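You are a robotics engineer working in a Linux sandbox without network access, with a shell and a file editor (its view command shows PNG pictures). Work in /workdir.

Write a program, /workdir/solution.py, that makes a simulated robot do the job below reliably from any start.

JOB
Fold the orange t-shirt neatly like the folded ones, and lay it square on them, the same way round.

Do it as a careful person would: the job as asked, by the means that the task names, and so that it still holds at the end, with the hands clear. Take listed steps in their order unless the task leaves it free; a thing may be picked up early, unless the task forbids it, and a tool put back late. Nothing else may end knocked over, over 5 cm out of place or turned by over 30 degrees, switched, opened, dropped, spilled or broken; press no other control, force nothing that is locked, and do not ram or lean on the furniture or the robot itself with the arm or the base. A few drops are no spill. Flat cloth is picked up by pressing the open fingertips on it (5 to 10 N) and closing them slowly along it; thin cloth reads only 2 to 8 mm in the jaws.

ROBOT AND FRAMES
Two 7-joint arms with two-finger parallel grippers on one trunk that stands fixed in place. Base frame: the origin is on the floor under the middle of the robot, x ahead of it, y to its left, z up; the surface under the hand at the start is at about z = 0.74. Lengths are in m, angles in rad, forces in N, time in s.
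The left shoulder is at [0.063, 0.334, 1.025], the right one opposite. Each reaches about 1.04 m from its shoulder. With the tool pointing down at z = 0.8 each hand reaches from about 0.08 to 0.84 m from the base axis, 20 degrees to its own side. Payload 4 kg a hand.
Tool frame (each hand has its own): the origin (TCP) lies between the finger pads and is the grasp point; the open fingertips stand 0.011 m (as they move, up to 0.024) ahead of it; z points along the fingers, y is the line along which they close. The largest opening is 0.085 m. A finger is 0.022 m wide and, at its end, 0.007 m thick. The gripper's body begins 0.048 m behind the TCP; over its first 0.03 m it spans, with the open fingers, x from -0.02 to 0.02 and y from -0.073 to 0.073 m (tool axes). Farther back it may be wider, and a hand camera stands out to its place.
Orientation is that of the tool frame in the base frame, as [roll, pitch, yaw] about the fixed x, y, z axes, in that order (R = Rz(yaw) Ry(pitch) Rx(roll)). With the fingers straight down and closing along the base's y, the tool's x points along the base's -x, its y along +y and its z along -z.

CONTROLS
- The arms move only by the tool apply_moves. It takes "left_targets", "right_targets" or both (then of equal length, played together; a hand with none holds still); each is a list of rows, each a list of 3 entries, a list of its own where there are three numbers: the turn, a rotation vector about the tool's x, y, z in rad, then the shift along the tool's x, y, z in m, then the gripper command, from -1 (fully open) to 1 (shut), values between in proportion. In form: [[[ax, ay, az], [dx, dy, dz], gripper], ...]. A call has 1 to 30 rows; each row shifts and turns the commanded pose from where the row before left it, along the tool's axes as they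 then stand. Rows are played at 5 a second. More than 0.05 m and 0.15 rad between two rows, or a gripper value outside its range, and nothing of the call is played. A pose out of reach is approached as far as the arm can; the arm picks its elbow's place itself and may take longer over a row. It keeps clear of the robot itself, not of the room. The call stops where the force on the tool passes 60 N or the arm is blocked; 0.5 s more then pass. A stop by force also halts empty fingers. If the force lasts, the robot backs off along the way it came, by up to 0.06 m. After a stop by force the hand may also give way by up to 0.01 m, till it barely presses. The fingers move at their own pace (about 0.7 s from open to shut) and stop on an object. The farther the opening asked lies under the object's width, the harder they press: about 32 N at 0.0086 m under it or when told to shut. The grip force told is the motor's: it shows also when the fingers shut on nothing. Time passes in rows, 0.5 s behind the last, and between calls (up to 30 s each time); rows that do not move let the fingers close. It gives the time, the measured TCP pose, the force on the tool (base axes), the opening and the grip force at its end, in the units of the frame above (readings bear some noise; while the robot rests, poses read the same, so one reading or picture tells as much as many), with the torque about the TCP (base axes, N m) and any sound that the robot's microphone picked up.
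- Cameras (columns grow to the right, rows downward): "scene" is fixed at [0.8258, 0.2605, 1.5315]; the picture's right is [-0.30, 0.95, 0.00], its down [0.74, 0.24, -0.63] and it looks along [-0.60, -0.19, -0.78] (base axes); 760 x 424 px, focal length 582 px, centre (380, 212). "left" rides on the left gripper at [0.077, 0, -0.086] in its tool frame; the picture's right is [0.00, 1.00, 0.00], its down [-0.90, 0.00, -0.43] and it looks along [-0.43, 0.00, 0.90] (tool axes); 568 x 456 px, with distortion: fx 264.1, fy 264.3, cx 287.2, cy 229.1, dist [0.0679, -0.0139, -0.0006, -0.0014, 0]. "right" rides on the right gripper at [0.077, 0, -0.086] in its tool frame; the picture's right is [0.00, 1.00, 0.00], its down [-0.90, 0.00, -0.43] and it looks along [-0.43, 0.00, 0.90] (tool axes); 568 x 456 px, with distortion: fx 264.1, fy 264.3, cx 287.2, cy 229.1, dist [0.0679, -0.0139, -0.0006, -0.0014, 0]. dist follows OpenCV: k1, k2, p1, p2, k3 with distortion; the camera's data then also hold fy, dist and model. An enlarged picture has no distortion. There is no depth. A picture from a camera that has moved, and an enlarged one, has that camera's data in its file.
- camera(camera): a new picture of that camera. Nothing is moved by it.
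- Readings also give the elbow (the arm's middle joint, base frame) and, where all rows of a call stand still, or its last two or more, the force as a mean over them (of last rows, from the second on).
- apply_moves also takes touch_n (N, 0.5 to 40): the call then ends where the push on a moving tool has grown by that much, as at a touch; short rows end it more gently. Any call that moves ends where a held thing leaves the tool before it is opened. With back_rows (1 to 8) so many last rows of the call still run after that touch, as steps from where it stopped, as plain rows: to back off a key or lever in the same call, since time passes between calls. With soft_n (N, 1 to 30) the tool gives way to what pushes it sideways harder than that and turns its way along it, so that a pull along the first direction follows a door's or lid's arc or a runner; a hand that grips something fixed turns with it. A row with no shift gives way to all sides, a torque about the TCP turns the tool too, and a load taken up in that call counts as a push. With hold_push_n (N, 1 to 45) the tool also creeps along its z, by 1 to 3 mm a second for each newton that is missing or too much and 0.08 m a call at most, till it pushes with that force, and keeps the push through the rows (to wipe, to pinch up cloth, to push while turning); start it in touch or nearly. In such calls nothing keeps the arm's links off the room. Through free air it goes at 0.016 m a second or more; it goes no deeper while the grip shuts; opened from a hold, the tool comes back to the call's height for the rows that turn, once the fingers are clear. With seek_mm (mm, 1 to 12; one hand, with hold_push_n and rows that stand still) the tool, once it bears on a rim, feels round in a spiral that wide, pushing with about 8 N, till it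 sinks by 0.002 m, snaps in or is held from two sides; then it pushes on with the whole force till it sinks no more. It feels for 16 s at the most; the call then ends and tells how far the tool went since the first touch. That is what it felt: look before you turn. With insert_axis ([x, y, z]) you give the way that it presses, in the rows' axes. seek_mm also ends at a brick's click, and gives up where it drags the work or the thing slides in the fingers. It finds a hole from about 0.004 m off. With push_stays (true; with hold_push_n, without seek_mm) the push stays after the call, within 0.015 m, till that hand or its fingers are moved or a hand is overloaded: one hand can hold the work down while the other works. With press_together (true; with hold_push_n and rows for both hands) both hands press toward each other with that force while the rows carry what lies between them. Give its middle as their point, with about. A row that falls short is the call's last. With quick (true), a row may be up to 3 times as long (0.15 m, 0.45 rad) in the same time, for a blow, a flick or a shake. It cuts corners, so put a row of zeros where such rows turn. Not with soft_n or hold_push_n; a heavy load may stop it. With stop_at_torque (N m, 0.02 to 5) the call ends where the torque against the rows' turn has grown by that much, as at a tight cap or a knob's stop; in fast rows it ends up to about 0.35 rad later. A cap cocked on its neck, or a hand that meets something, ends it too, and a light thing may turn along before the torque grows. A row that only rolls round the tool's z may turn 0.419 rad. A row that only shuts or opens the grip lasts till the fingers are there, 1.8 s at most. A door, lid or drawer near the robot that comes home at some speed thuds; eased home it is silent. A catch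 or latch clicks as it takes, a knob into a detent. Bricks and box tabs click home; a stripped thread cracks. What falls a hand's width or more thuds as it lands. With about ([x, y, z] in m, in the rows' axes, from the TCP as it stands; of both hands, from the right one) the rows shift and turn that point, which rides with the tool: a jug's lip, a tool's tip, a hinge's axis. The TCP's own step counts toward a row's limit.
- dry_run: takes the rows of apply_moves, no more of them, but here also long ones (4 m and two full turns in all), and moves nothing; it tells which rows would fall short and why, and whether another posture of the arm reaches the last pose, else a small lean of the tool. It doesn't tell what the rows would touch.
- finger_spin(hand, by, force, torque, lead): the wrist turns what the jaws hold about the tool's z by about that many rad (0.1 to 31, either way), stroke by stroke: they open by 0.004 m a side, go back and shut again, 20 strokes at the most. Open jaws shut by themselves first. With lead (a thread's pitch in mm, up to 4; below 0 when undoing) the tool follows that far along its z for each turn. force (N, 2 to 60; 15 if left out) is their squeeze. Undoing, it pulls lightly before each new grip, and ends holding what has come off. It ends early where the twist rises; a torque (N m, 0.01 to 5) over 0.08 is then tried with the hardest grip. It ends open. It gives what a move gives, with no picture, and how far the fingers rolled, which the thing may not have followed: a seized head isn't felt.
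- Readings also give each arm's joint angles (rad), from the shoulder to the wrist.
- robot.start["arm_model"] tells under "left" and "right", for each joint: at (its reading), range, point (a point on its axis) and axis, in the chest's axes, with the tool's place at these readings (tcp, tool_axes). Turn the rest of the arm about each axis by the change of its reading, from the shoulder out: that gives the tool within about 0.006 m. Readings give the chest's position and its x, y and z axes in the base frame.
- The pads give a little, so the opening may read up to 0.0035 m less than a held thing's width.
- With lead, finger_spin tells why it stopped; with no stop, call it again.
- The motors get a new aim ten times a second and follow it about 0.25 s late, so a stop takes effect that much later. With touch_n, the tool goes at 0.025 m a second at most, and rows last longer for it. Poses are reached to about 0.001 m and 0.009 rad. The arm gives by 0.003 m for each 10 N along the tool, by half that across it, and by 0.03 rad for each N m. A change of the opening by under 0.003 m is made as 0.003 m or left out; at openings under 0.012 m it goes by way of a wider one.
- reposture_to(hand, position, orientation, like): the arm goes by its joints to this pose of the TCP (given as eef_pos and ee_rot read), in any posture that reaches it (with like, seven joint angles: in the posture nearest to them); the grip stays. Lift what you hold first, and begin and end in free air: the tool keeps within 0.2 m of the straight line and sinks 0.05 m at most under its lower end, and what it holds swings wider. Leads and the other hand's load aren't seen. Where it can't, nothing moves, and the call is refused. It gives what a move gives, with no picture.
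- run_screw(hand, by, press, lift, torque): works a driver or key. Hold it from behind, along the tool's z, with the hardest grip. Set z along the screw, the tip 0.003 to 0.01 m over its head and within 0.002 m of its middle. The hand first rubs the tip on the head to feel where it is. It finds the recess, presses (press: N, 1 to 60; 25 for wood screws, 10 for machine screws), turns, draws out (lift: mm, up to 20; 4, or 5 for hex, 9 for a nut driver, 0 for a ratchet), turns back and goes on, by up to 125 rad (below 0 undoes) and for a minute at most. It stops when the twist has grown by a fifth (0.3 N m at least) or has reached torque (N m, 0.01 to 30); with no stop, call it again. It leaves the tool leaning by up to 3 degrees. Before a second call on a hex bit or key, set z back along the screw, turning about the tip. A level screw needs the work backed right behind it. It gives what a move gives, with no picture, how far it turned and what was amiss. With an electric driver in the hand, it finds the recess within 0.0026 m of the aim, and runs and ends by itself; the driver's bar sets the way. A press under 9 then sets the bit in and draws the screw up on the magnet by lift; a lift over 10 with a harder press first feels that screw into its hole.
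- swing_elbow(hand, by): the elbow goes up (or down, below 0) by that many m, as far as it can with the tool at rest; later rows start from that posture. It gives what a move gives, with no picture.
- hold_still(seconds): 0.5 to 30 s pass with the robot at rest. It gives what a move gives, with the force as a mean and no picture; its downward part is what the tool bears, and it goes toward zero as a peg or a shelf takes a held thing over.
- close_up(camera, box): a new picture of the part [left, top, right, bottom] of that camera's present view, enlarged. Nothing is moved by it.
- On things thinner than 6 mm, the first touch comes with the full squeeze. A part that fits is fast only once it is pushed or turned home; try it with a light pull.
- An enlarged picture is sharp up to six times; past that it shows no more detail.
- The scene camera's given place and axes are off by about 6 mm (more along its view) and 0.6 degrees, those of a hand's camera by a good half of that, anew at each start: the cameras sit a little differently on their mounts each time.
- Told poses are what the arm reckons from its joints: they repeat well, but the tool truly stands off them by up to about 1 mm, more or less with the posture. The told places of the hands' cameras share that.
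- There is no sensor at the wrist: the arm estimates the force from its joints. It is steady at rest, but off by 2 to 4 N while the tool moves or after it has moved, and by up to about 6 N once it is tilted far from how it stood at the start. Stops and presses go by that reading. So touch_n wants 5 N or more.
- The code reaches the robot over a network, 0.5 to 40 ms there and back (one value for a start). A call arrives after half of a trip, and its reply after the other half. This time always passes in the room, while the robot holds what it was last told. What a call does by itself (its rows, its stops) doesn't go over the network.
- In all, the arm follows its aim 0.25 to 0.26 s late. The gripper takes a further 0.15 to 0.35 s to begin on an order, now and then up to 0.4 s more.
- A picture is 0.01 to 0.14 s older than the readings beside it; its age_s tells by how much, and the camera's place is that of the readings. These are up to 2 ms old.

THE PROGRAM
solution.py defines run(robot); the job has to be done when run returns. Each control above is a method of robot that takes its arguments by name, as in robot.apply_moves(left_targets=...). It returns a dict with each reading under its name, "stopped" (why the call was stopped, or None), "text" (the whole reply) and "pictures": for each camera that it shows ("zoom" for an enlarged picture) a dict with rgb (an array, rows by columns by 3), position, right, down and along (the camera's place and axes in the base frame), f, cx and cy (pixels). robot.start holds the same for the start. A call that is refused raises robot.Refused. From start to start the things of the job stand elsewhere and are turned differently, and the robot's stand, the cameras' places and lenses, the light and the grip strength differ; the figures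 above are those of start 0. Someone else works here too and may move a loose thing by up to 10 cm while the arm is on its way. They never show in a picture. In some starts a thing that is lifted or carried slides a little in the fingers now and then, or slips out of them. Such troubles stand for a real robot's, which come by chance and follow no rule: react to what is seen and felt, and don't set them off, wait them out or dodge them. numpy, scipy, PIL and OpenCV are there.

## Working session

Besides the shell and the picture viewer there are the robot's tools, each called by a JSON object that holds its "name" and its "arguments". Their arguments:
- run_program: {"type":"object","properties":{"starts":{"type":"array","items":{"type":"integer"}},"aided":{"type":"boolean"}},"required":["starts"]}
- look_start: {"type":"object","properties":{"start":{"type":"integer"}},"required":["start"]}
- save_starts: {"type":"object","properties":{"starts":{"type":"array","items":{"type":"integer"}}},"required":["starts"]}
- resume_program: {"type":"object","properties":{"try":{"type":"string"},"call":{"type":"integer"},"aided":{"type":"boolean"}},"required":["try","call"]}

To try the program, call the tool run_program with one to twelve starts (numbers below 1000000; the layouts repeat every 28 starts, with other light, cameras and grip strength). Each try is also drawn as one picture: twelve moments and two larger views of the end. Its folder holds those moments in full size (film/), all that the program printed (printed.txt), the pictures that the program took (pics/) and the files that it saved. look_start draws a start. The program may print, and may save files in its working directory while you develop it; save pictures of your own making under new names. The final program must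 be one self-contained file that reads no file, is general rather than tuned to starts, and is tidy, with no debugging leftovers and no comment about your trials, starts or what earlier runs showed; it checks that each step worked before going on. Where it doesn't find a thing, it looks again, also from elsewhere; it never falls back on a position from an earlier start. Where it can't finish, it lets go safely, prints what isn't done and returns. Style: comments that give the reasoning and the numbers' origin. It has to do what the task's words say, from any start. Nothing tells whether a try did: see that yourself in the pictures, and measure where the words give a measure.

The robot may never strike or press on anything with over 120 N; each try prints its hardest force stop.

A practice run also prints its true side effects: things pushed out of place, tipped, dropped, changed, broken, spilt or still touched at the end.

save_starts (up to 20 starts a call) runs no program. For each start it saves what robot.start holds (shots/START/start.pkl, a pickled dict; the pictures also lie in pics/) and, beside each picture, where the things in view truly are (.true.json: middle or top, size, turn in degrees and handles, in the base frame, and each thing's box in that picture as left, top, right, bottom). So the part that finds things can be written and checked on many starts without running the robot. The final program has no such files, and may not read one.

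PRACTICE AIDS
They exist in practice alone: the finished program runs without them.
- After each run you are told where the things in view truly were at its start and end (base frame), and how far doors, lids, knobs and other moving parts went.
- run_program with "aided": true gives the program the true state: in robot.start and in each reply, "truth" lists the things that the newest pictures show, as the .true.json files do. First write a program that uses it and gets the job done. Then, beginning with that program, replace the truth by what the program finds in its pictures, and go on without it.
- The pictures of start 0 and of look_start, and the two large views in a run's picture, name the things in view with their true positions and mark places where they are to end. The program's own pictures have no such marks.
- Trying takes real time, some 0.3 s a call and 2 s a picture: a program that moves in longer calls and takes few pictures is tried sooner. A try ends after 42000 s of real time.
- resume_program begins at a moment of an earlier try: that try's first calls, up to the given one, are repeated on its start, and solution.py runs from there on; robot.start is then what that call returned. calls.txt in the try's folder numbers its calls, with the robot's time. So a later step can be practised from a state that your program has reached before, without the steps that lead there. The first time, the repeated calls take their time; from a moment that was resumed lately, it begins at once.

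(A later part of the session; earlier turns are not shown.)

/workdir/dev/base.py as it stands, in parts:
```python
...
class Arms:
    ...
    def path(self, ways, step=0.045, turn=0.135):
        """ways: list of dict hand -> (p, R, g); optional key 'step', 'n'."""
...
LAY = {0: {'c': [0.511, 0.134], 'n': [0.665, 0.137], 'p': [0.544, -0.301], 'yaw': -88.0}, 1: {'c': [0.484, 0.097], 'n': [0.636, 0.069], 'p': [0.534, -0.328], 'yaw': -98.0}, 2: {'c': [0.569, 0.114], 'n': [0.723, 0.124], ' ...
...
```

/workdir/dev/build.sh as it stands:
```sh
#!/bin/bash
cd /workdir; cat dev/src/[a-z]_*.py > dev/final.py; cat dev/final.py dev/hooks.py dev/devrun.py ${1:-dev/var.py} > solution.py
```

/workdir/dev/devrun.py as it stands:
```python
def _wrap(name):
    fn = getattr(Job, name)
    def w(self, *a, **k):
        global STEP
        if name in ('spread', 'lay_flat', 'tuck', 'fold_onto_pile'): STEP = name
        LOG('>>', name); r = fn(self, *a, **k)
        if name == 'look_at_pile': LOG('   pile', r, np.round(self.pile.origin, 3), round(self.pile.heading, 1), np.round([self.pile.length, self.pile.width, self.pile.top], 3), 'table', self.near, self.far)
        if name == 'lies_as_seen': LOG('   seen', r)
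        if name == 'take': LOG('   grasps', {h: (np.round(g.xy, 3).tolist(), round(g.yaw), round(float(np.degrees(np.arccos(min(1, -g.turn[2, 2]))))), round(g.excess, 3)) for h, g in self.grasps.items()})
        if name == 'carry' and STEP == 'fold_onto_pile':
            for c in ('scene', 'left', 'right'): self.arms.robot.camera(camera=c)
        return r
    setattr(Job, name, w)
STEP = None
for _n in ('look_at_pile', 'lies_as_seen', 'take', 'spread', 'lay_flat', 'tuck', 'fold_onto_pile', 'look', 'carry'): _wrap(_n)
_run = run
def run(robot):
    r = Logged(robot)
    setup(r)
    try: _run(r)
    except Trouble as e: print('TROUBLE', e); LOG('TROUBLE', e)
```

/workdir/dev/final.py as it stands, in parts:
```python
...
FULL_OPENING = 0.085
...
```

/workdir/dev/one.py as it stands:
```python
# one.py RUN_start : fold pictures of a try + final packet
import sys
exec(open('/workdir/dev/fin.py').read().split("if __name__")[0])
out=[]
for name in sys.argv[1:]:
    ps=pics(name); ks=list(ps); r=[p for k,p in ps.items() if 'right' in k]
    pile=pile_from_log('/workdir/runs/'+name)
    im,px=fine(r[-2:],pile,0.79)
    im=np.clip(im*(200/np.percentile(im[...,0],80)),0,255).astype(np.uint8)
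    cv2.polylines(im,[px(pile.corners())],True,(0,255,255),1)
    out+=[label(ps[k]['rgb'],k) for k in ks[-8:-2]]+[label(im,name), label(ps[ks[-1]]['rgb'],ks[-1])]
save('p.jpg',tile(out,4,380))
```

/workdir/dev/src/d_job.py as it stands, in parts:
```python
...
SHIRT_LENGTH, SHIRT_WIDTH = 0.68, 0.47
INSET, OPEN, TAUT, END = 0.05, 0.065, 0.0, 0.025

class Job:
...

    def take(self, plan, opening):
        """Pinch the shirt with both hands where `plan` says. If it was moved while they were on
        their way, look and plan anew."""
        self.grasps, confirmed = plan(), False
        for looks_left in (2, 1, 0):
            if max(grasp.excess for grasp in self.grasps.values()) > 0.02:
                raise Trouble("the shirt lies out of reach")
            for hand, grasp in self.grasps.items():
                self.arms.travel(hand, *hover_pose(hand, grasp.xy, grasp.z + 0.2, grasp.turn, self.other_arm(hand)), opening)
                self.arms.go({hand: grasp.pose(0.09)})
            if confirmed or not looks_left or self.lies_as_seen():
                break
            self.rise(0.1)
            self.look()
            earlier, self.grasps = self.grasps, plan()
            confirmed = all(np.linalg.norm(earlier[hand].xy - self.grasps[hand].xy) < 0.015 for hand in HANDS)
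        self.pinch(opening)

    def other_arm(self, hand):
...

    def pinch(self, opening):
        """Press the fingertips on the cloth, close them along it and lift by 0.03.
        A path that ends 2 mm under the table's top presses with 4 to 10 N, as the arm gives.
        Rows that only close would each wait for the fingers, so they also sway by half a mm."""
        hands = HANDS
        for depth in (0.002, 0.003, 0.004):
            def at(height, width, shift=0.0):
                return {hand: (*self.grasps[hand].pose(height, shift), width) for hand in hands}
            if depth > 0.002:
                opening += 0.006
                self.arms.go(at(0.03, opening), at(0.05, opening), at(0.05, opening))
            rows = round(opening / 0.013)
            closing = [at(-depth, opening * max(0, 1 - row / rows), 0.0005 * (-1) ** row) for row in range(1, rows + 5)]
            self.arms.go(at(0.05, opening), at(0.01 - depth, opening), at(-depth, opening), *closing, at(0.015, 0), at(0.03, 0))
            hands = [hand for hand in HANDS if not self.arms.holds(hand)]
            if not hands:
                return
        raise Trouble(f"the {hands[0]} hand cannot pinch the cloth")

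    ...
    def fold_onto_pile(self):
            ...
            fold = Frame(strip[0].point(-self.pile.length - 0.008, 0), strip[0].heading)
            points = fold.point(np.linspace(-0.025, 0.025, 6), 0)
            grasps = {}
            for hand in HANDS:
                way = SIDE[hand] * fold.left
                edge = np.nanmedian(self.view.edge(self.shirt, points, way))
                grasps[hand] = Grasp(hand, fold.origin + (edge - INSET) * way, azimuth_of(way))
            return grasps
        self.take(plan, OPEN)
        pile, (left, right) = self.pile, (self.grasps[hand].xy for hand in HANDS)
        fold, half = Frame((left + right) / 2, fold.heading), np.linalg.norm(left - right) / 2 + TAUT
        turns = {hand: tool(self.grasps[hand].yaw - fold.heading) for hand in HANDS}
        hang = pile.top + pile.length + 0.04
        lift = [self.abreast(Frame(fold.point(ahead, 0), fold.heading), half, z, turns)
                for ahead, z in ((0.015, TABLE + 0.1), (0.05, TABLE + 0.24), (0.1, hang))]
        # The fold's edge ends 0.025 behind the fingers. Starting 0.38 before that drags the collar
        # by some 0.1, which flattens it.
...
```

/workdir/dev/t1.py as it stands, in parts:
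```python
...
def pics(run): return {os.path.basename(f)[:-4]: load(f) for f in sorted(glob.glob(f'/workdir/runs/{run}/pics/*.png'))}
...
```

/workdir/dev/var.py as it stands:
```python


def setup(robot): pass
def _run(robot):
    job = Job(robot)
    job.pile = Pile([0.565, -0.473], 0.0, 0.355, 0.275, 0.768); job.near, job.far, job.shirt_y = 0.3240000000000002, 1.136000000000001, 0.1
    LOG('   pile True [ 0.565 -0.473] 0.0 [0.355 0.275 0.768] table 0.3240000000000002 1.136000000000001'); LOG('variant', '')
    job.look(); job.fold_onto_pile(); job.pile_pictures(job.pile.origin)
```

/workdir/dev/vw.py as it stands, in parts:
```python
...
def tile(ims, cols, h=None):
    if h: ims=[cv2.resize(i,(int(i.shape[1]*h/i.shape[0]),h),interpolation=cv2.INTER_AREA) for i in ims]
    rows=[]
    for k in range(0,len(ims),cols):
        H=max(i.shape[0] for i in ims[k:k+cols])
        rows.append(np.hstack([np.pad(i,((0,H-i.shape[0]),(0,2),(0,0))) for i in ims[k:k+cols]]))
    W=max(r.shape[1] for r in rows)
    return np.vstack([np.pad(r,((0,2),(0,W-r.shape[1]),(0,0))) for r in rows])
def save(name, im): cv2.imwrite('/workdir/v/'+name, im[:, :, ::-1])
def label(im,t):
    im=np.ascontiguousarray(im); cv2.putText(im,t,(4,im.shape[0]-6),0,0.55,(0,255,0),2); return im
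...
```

View /workdir/v/p.jpg

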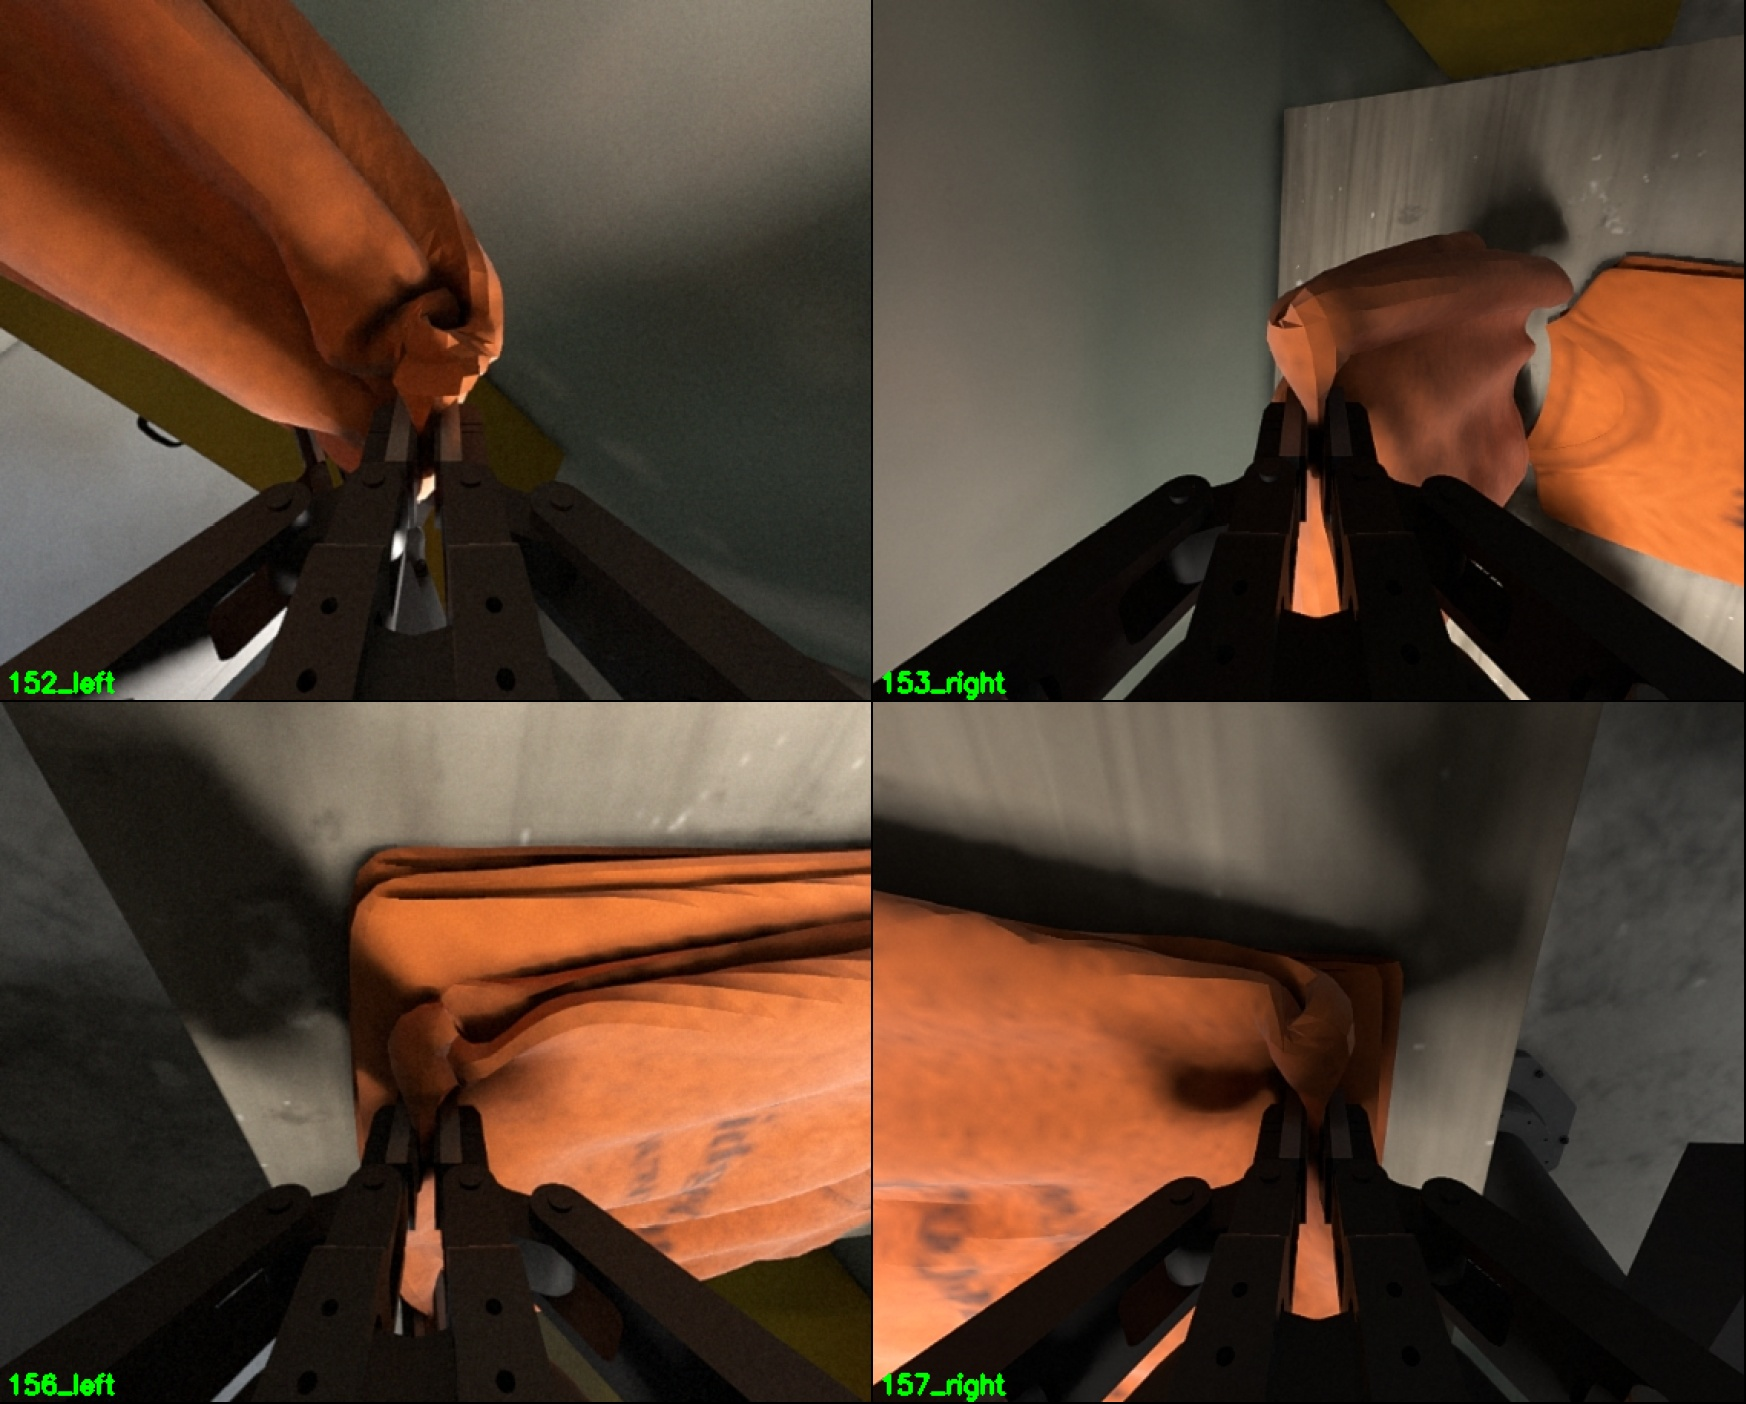

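```bash
cd /workdir/dev; python - <<'EOF'
s=open('src/d_job.py').read()
s=s.replace("def take(self, plan, opening):","def take(self, plan, opening, depth=0.002):")
s=s.replace("        self.pinch(opening)\n","        self.pinch(opening, depth)\n")
s=s.replace("def pinch(self, opening):","def pinch(self, opening, first):")
s=s.replace("for depth in (0.002, 0.003, 0.004):","for depth in (first, first + 0.001, first + 0.002):")
s=s.replace("if depth > 0.002:\n                opening += 0.006","if depth > first:\n                opening = min(opening + 0.006, FULL_OPENING)")
s=s.replace("self.take(plan, OPEN)","self.take(plan, OPEN, DEPTH)")
s=s.replace("INSET, OPEN, TAUT, END = 0.05, 0.065, 0.0, 0.025","INSET, OPEN, DEPTH, TAUT, END = 0.06, 0.08, 0.0035, 0.0, 0.027")
open('src/d_job.py','w').write(s)
EOF
./build.sh
```

```text
(no output)
```

{"name": "resume_program", "arguments": {"try": "019_start26", "call": 107, "aided": true}}

```text
start 26: the program ran to its end; ended at 253 s after 29 calls; force stops 0; side effects: none; picture: runs/024_start26/film.png
truly, at the start (base frame, m): orange t-shirt middle [0.592, -0.063, 0.764], its own corners (two of the hem, then the upper outer ends) [[0.449, 0.046, 0.742], [0.379, -0.038, 0.755], [0.625, -0.256, 0.741], [0.531, 0.032, 0.775]], the middle of its top edge [0.745, -0.08, 0.742], 27% lying open; folded orange t-shirt middle [0.567, -0.469, 0.769], turned -91.0 degrees
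truly, at the end (base frame, m): orange t-shirt middle [0.548, -0.484, 0.797], its own corners (two of the hem, then the upper outer ends) [[0.684, -0.424, 0.784], [0.713, -0.568, 0.791], [0.637, -0.516, 0.785], [0.61, -0.437, 0.784]], the middle of its top edge [0.718, -0.447, 0.781], 25% lying open; folded orange t-shirt middle [0.567, -0.469, 0.769], turned -91.0 degrees
```

```bash
cd /workdir; grep -v '^ *J' runs/024_start26/log.txt | grep -A1 -E '^#(14|15|19|24) '; python dev/one.py 024_start26
```

```text
#14 [  471s] t=229.6 apply15 l [0.628, 0.173, 0.795] w=0.0069 F=[-1.3, 0.0, -0.5] r [0.621, 0.021, 0.793] w=0.0063 F=[-2.0, -1.7, -2.4] 
       T {'centre': [0.649, 0.095, 0.75], 'corners': [[0.916, 0.212, 0.756], [0.328, 0.259, 0.742], [0.325, -0.032, 0.753], [0.915, -0.046, 0.764]], 'top_z': 0.802, 'own_corners': [[0.321, 0.199, 0.749], [0.337, 0.063, 0.741], [0.818, 0.038, 0.741], [0.799, 0.176, 0.741]], 'lies_open': 0.48, 'neck': [0.929, 0.092, 0.742]}
--
#15 [  813s] t=236.2 apply29 l [0.75, -0.387, 1.171] w=0.0069 F=[0.7, -1.2, -0.3] r [0.76, -0.551, 1.184] w=0.0063 F=[-0.7, 2.3, -0.2] 
       T {'centre': [0.776, -0.49, 1.037], 'corners': [[0.836, -0.575, 0.898], [0.83, -0.392, 1.126], [0.718, -0.387, 0.877], [0.749, -0.609, 1.048]], 'top_z': 1.195, 'own_corners': [[0.752, -0.421, 0.867], [0.761, -0.555, 0.856], [0.755, -0.528, 0.923], [0.729, -0.443, 0.975]], 'lies_open': 0.09, 'neck': [0.796, -0.447, 0.884]}
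--
#19 [ 1003s] t=239.9 apply15 l [0.411, -0.4, 0.822] w=0.0069 F=[0.4, -0.6, 3.2] r [0.414, -0.548, 0.819] w=0.0063 F=[3.8, -0.9, 1.1] 
       T {'centre': [0.548, -0.485, 0.797], 'corners': [[0.69, -0.374, 0.804], [0.407, -0.36, 0.807], [0.404, -0.601, 0.802], [0.702, -0.625, 0.784]], 'top_z': 0.838, 'own_corners': [[0.684, -0.424, 0.784], [0.713, -0.568, 0.791], [0.637, -0.516, 0.786], [0.611, -0.437, 0.785]], 'lies_open': 0.24, 'neck': [0.719, -0.447, 0.781]}
--
#24 [ 1109s] t=243.0 apply2 l [0.369, -0.373, 0.965] w=0.0347 F=[-0.7, 0.1, 1.0] r [0.388, -0.549, 0.957] w=0.0353 F=[-0.3, -1.8, -2.1] 
#25 [ 1132s] t=247.7 apply17 l [0.516, 0.329, 1.204] w=0.0828 F=[-0.8, -0.3, 0.0] r [0.388, -0.549, 0.957] w=0.0353 F=[0.1, -1.4, -1.2] 
```

View /workdir/v/p.jpg

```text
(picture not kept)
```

```bash
cd /workdir; ls runs | head -30 | tr '\n' ' '; echo; for r in 009 010 011 012 013; do for d in runs/${r}_*; do echo $d $(wc -l < $d/calls.txt) $(ls $d/pics | tr '\n' ' '); done; done; python - <<'EOF'
import sys; sys.path.insert(0,'/workdir/dev')
import base
for k,v in base.LAY.items(): print(k,v)
EOF
```

```text
002_start1 004_start0 005_start0 005_start11 005_start15 005_start26 006_start0 007_start0 009_start0 009_start112 009_start140 009_start28 009_start56 009_start84 010_start0 010_start1 010_start14 010_start15 010_start2 010_start26 010_start3 010_start4 010_start5 010_start6 010_start7 010_start9 011_start1 012_start1 013_start1 014_start3 
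runs/009_start0 8 000_left.json 000_left.png 000_right.json 000_right.png 000_scene.json 000_scene.png 009_left.json 009_left.png 010_right.json 010_right.png
runs/009_start112 8 000_left.json 000_left.png 000_right.json 000_right.png 000_scene.json 000_scene.png 010_left.json 010_left.png 011_right.json 011_right.png
runs/009_start140 18 000_left.json 000_left.png 000_right.json 000_right.png 000_scene.json 000_scene.png 010_left.json 010_left.png 011_right.json 011_right.png 014_left.json 014_left.png 015_right.json 015_right.png 016_scene.json 016_scene.png 021_left.json 021_left.png 022_right.json 022_right.png 023_scene.json 023_scene.png
runs/009_start28 18 000_left.json 000_left.png 000_right.json 000_right.png 000_scene.json 000_scene.png 010_left.json 010_left.png 011_right.json 011_right.png 014_left.json 014_left.png 015_right.json 015_right.png 016_scene.json 016_scene.png 021_left.json 021_left.png 022_right.json 022_right.png 023_scene.json 023_scene.png
runs/009_start56 18 000_left.json 000_left.png 000_right.json 000_right.png 000_scene.json 000_scene.png 010_left.json 010_left.png 011_right.json 011_right.png 014_left.json 014_left.png 015_right.json 015_right.png 016_scene.json 016_scene.png 021_left.json 021_left.png 022_right.json 022_right.png 023_scene.json 023_scene.png
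runs/009_start84 18 000_left.json 000_left.png 000_right.json 000_right.png 000_scene.json 000_scene.png 010_left.json 010_left.png 011_right.json 011_right.png 014_left.json 014_left.png 015_right.json 015_right.png 016_scene.json 016_scene.png 021_left.json 021_left.png 022_right.json 022_right.png 023_scene.json 023_scene.png
runs/010_start0 28 000_left.json 000_left.png 000_right.json 000_right.png 000_scene.json 000_scene.png 009_scene.json 009_scene.png 014_left.json 014_left.png 015_right.json 015_right.png 016_scene.json 016_scene.png 018_left.json 018_left.png 025_scene.json 025_scene.png 031_left.json 031_left.png 032_right.json 032_right.png 033_scene.json 033_scene.png 035_left.json 035_left.png
runs/010_start1 30 000_left.json 000_left.png 000_right.json 000_right.png 000_scene.json 000_scene.png 009_scene.json 009_scene.png 014_left.json 014_left.png 015_right.json 015_right.png 016_scene.json 016_scene.png 018_left.json 018_left.png 025_scene.json 025_scene.png 027_scene.json 027_scene.png 032_left.json 032_left.png 033_right.json 033_right.png 034_scene.json 034_scene.png 036_left.json 036_left.png
runs/010_start14 30 000_left.json 000_left.png 000_right.json 000_right.png 000_scene.json 000_scene.png 009_scene.json 009_scene.png 014_left.json 014_left.png 015_right.json 015_right.png 016_scene.json 016_scene.png 018_left.json 018_left.png 025_scene.json 025_scene.png 027_scene.json 027_scene.png 032_left.json 032_left.png 033_right.json 033_right.png 034_scene.json 034_scene.png 036_left.json 036_left.png
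runs/010_start15 30 000_left.json 000_left.png 000_right.json 000_right.png 000_scene.json 000_scene.png 010_scene.json 010_scene.png 016_left.json 016_left.png 017_right.json 017_right.png 018_scene.json 018_scene.png 020_left.json 020_left.png 027_scene.json 027_scene.png 029_scene.json 029_scene.png 034_left.json 034_left.png 035_right.json 035_right.png 036_scene.json 036_scene.png 038_left.json 038_left.png
runs/010_start2 30 000_left.json 000_left.png 000_right.json 000_right.png 000_scene.json 000_scene.png 009_scene.json 009_scene.png 015_left.json 015_left.png 016_right.json 016_right.png 017_scene.json 017_scene.png 019_left.json 019_left.png 026_scene.json 026_scene.png 028_scene.json 028_scene.png 033_left.json 033_left.png 034_right.json 034_right.png 035_scene.json 035_scene.png 037_left.json 037_left.png
runs/010_start26 30 000_left.json 000_left.png 000_right.json 000_right.png 000_scene.json 000_scene.png 009_scene.json 009_scene.png 014_left.json 014_left.png 015_right.json 015_right.png 016_scene.json 016_scene.png 018_left.json 018_left.png 025_scene.json 025_scene.png 027_scene.json 027_scene.png 032_left.json 032_left.png 033_right.json 033_right.png 034_scene.json 034_scene.png 036_left.json 036_left.png
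runs/010_start3 28 000_left.json 000_left.png 000_right.json 000_right.png 000_scene.json 000_scene.png 009_scene.json 009_scene.png 014_left.json 014_left.png 015_right.json 015_right.png 016_scene.json 016_scene.png 018_left.json 018_left.png 026_scene.json 026_scene.png 031_left.json 031_left.png 032_right.json 032_right.png 033_scene.json 033_scene.png 035_left.json 035_left.png
runs/010_start4 30 000_left.json 000_left.png 000_right.json 000_right.png 000_scene.json 000_scene.png 009_scene.json 009_scene.png 014_left.json 014_left.png 015_right.json 015_right.png 016_scene.json 016_scene.png 018_left.json 018_left.png 026_scene.json 026_scene.png 028_scene.json 028_scene.png 033_left.json 033_left.png 034_right.json 034_right.png 035_scene.json 035_scene.png 037_left.json 037_left.png
runs/010_start5 28 000_left.json 000_left.png 000_right.json 000_right.png 000_scene.json 000_scene.png 009_scene.json 009_scene.png 014_left.json 014_left.png 015_right.json 015_right.png 016_scene.json 016_scene.png 018_left.json 018_left.png 025_scene.json 025_scene.png 031_left.json 031_left.png 032_right.json 032_right.png 033_scene.json 033_scene.png 035_left.json 035_left.png
runs/010_start6 28 000_left.json 000_left.png 000_right.json 000_right.png 000_scene.json 000_scene.png 008_scene.json 008_scene.png 013_left.json 013_left.png 014_right.json 014_right.png 015_scene.json 015_scene.png 017_left.json 017_left.png 024_scene.json 024_scene.png 030_left.json 030_left.png 031_right.json 031_right.png 032_scene.json 032_scene.png 034_left.json 034_left.png
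runs/010_start7 30 000_left.json 000_left.png 000_right.json 000_right.png 000_scene.json 000_scene.png 009_scene.json 009_scene.png 014_left.json 014_left.png 015_right.json 015_right.png 016_scene.json 016_scene.png 018_left.json 018_left.png 025_scene.json 025_scene.png 027_scene.json 027_scene.png 032_left.json 032_left.png 033_right.json 033_right.png 034_scene.json 034_scene.png 036_left.json 036_left.png
runs/010_start9 30 000_left.json 000_left.png 000_right.json 000_right.png 000_scene.json 000_scene.png 009_scene.json 009_scene.png 014_left.json 014_left.png 015_right.json 015_right.png 016_scene.json 016_scene.png 018_left.json 018_left.png 026_scene.json 026_scene.png 028_scene.json 028_scene.png 033_left.json 033_left.png 034_right.json 034_right.png 035_scene.json 035_scene.png 037_left.json 037_left.png
runs/011_start1 47 049_scene.json 049_scene.png 051_scene.json 051_scene.png 053_scene.json 053_scene.png 055_scene.json 055_scene.png 057_left.json 057_left.png 058_right.json 058_right.png 059_scene.json 059_scene.png
runs/012_start1 63 049_scene.json 049_scene.png 055_scene.json 055_scene.png 057_left.json 057_left.png 058_right.json 058_right.png 059_scene.json 059_scene.png 067_scene.json 067_scene.png 069_scene.json 069_scene.png 070_left.json 070_left.png 072_scene.json 072_scene.png 074_scene.json 074_scene.png 076_left.json 076_left.png 077_right.json 077_right.png 078_scene.json 078_scene.png
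runs/013_start1 65 071_scene.json 071_scene.png 073_scene.json 073_scene.png 075_scene.json 075_scene.png 077_scene.json 077_scene.png 079_scene.json 079_scene.png 081_left.json 081_left.png 082_right.json 082_right.png 083_scene.json 083_scene.png
0 {'c': [0.511, 0.134], 'n': [0.665, 0.137], 'p': [0.544, -0.301], 'yaw': -88.0}
1 {'c': [0.484, 0.097], 'n': [0.636, 0.069], 'p': [0.534, -0.328], 'yaw': -98.0}
2 {'c': [0.569, 0.114], 'n': [0.723, 0.124], 'p': [0.58, -0.353], 'yaw': -73.0}
3 {'c': [0.537, 0.101], 'n': [0.69, 0.081], 'p': [0.581, -0.318], 'yaw': -87.0}
4 {'c': [0.478, 0.056], 'n': [0.632, 0.05], 'p': [0.488, -0.363], 'yaw': -76.0}
5 {'c': [0.523, 0.101], 'n': [0.677, 0.096], 'p': [0.515, -0.341], 'yaw': -88.0}
6 {'c': [0.519, 0.134], 'n': [0.672, 0.121], 'p': [0.578, -0.305], 'yaw': -73.0}
7 {'c': [0.573, 0.064], 'n': [0.727, 0.057], 'p': [0.539, -0.369], 'yaw': -87.0}
8 {'c': [0.559, 0.165], 'n': [0.713, 0.175], 'p': [0.524, -0.279], 'yaw': -92.0}
9 {'c': [0.509, 0.091], 'n': [0.662, 0.07], 'p': [0.489, -0.334], 'yaw': -78.0}
10 {'c': [0.55, 0.036], 'n': [0.704, 0.03], 'p': [0.571, -0.409], 'yaw': -99.0}
11 {'c': [0.61, 0.335], 'n': [0.764, 0.332], 'p': [0.615, -0.103], 'yaw': -99.0}
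12 {'c': [0.484, 0.038], 'n': [0.637, 0.02], 'p': [0.505, -0.408], 'yaw': -102.0}
13 {'c': [0.569, 0.112], 'n': [0.724, 0.111], 'p': [0.618, -0.347], 'yaw': -98.0}
14 {'c': [0.508, -0.006], 'n': [0.662, -0.013], 'p': [0.53, -0.454], 'yaw': -69.0}
15 {'c': [0.57, 0.497], 'n': [0.724, 0.483], 'p': [0.604, 0.052], 'yaw': -80.0}
16 {'c': [0.521, -0.011], 'n': [0.675, -0.006], 'p': [0.531, -0.421], 'yaw': -84.0}
17 {'c': [0.497, 0.082], 'n': [0.651, 0.074], 'p': [0.469, -0.346], 'yaw': -80.0}
18 {'c': [0.544, 0.0], 'n': [0.696, -0.024], 'p': [0.564, -0.453], 'yaw': -83.0}
19 {'c': [0.466, 0.391], 'n': [0.621, 0.399], 'p': [0.524, -0.039], 'yaw': -91.0}
20 {'c': [0.472, -0.022], 'n': [0.626, -0.034], 'p': [0.497, -0.461], 'yaw': -91.0}
21 {'c': [0.49, -0.027], 'n': [0.644, -0.033], 'p': [0.507, -0.449], 'yaw': -103.0}
22 {'c': [0.476, 0.006], 'n': [0.63, 0.016], 'p': [0.5, -0.43], 'yaw': -85.0}
23 {'c': [0.508, 0.094], 'n': [0.663, 0.093], 'p': [0.5, -0.356], 'yaw': -98.0}
24 {'c': [0.496, 0.158], 'n': [0.649, 0.137], 'p': [0.501, -0.309], 'yaw': -92.0}
25 {'c': [0.568, 0.157], 'n': [0.722, 0.16], 'p': [0.56, -0.287], 'yaw': -92.0}
26 {'c': [0.592, -0.063], 'n': [0.745, -0.08], 'p': [0.567, -0.469], 'yaw': -91.0}
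27 {'c': [0.514, 0.156], 'n': [0.668, 0.153], 'p': [0.505, -0.284], 'yaw': -81.0}
```

```bash
cd /workdir; python - <<'EOF'
exec(open('/workdir/dev/t1.py').read())
ps=pics('012_start1')
save('p.jpg',tile([label(p['rgb'],k) for k,p in ps.items()],4,300))
EOF
grep -v '^ *J' runs/012_start1/log.txt | cut -c1-330 | tail -32
```

```text
[16:04:21   305s] t=88.5 move stop= l [0.624, 0.172, 0.858] w=0.0353 F=[0.6, -0.2, -0.3] r [0.386, 0.208, 0.859] w=0.0347 F=[0.9, 1.3, 0.7] []
       T {'own_corners': [[0.49, 0.423, 0.762], [0.486, 0.158, 0.759], [0.391, 0.196, 0.748], [0.415, 0.461, 0.741]], 'lies_open': 0.41, 'neck': [0.257, 0.211, 0.742]}
[16:04:32   316s] t=91.7 move stop= l [0.624, 0.448, 0.815] w=0.0413 F=[-0.8, 0.0, -1.2] r [0.387, 0.48, 0.816] w=0.0409 F=[2.1, 0.2, 0.6] []
       T {'own_corners': [[0.49, 0.423, 0.762], [0.486, 0.158, 0.759], [0.391, 0.196, 0.748], [0.415, 0.461, 0.741]], 'lies_open': 0.41, 'neck': [0.257, 0.211, 0.742]}
[16:06:21   425s] t=95.4 move stop= l [0.624, 0.448, 0.795] w=0.0059 F=[-1.7, 0.7, -3.2] r [0.387, 0.48, 0.795] w=0.0056 F=[2.8, 0.3, 0.5] []
       T {'own_corners': [[0.487, 0.425, 0.765], [0.487, 0.159, 0.759], [0.392, 0.196, 0.748], [0.397, 0.469, 0.75]], 'lies_open': 0.4, 'neck': [0.261, 0.218, 0.742]}
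[16:07:39   503s] t=97.5 move stop= l [0.624, 0.298, 0.789] w=0.0053 F=[-0.1, -0.1, 0.1] r [0.386, 0.256, 0.79] w=0.0056 F=[-0.1, 2.9, 0.0] []
       T {'own_corners': [[0.441, 0.302, 0.756], [0.487, 0.159, 0.759], [0.392, 0.196, 0.748], [0.39, 0.239, 0.754]], 'lies_open': 0.26, 'neck': [0.26, 0.216, 0.742]}
[16:08:49   573s] t=100.0 move stop= l [0.624, 0.273, 0.858] w=0.0353 F=[0.2, -0.9, -0.7] r [0.386, 0.231, 0.859] w=0.0356 F=[1.5, 1.0, 2.2] []
       T {'own_corners': [[0.44, 0.303, 0.756], [0.487, 0.159, 0.759], [0.392, 0.196, 0.748], [0.391, 0.245, 0.754]], 'lies_open': 0.26, 'neck': [0.26, 0.216, 0.742]}
[16:09:04   588s] t=103.9 move stop= l [0.3, 0.32, 1.32] w=0.0851 F=[-0.7, -0.2, -1.7] r [0.33, -0.13, 1.3] w=0.0851 F=[0.8, 1.9, 1.0] []
       T {'own_corners': [[0.44, 0.303, 0.756], [0.487, 0.159, 0.759], [0.392, 0.196, 0.748], [0.391, 0.245, 0.754]], 'lies_open': 0.26, 'neck': [0.26, 0.216, 0.742]}
[16:09:09   593s] t=105.0 still stop= l [0.3, 0.32, 1.319] w=0.0851 F=[0.1, -0.2, -1.3] r [0.33, -0.13, 1.299] w=0.0851 F=[1.4, 0.8, 1.0] []
       T {'own_corners': [[0.44, 0.303, 0.756], [0.487, 0.159, 0.759], [0.392, 0.196, 0.748], [0.391, 0.245, 0.754]], 'lies_open': 0.26, 'neck': [0.26, 0.216, 0.742]}
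[16:09:19   603s] t=109.5 move stop= l [0.642, 0.333, 0.814] w=0.0347 F=[-1.3, 0.1, -1.2] r [0.647, 0.105, 0.816] w=0.0353 F=[1.5, 1.4, 0.5] []
       T {'own_corners': [[0.44, 0.303, 0.756], [0.487, 0.159, 0.759], [0.392, 0.196, 0.748], [0.391, 0.245, 0.754]], 'lies_open': 0.26, 'neck': [0.26, 0.216, 0.742]}
[16:09:36   620s] t=110.5 move stop= l [0.642, 0.334, 0.771] w=0.0353 F=[-1.2, 0.2, 4.4] r [0.646, 0.105, 0.77] w=0.0356 F=[0.5, -0.7, 3.4] []
       T {'own_corners': [[0.441, 0.303, 0.756], [0.487, 0.159, 0.759], [0.392, 0.196, 0.748], [0.391, 0.245, 0.754]], 'lies_open': 0.26, 'neck': [0.26, 0.216, 0.742]}
[16:10:51   695s] t=113.1 move stop= l [0.642, 0.333, 0.795] w=0.0 F=[-0.4, 0.3, -2.1] r [0.647, 0.105, 0.796] w=0.0 F=[0.1, 0.7, 1.6] []
       T {'own_corners': [[0.441, 0.304, 0.756], [0.49, 0.162, 0.759], [0.393, 0.196, 0.748], [0.392, 0.246, 0.754]], 'lies_open': 0.26, 'neck': [0.26, 0.216, 0.742]}
[16:11:12   716s] t=117.1 move stop= l [0.5, 0.312, 1.251] w=0.0 F=[-1.8, 1.3, -0.2] r [0.5, 0.086, 1.25] w=0.0 F=[1.3, 0.6, 1.2] []
       T {'own_corners': [[0.441, 0.304, 0.756], [0.49, 0.162, 0.759], [0.393, 0.196, 0.748], [0.392, 0.246, 0.754]], 'lies_open': 0.26, 'neck': [0.26, 0.216, 0.742]}
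[16:11:25   729s] t=121.4 move stop= l [0.738, -0.243, 1.248] w=0.0 F=[-0.9, 2.5, -1.7] r [0.706, -0.468, 1.252] w=0.0 F=[1.0, 0.1, 2.5] []
       T {'own_corners': [[0.441, 0.304, 0.756], [0.49, 0.162, 0.759], [0.393, 0.196, 0.748], [0.392, 0.246, 0.754]], 'lies_open': 0.26, 'neck': [0.26, 0.216, 0.742]}
[16:11:39   743s] t=125.8 move stop= l [0.376, -0.191, 0.821] w=0.0 F=[0.0, -0.3, -0.3] r [0.345, -0.417, 0.824] w=0.0 F=[1.4, 1.6, 0.9] []
       T {'own_corners': [[0.441, 0.304, 0.756], [0.49, 0.162, 0.759], [0.393, 0.196, 0.748], [0.392, 0.246, 0.754]], 'lies_open': 0.26, 'neck': [0.26, 0.216, 0.742]}
[16:11:47   751s] t=128.2 move stop= l [0.351, -0.187, 0.89] w=0.0347 F=[-1.1, 0.7, -1.2] r [0.32, -0.413, 0.893] w=0.0347 F=[2.3, 1.3, 0.4] []
       T {'own_corners': [[0.441, 0.304, 0.756], [0.49, 0.162, 0.759], [0.393, 0.196, 0.748], [0.392, 0.246, 0.754]], 'lies_open': 0.26, 'neck': [0.26, 0.216, 0.742]}
[16:12:00   764s] t=132.3 move stop= l [0.301, 0.1, 1.32] w=0.0851 F=[-0.1, 0.3, -2.2] r [0.33, -0.351, 1.301] w=0.0848 F=[1.0, 0.5, 1.3] []
       T {'own_corners': [[0.441, 0.304, 0.756], [0.49, 0.162, 0.759], [0.393, 0.196, 0.748], [0.392, 0.246, 0.754]], 'lies_open': 0.26, 'neck': [0.26, 0.216, 0.742]}
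[16:12:05   769s] t=133.4 still stop= l [0.3, 0.1, 1.32] w=0.0851 F=[-0.4, 0.1, -2.1] r [0.33, -0.351, 1.301] w=0.0848 F=[0.9, 0.5, 1.3] []
       T {'own_corners': [[0.441, 0.304, 0.756], [0.49, 0.162, 0.759], [0.393, 0.196, 0.748], [0.392, 0.246, 0.754]], 'lies_open': 0.26, 'neck': [0.26, 0.216, 0.742]}
```

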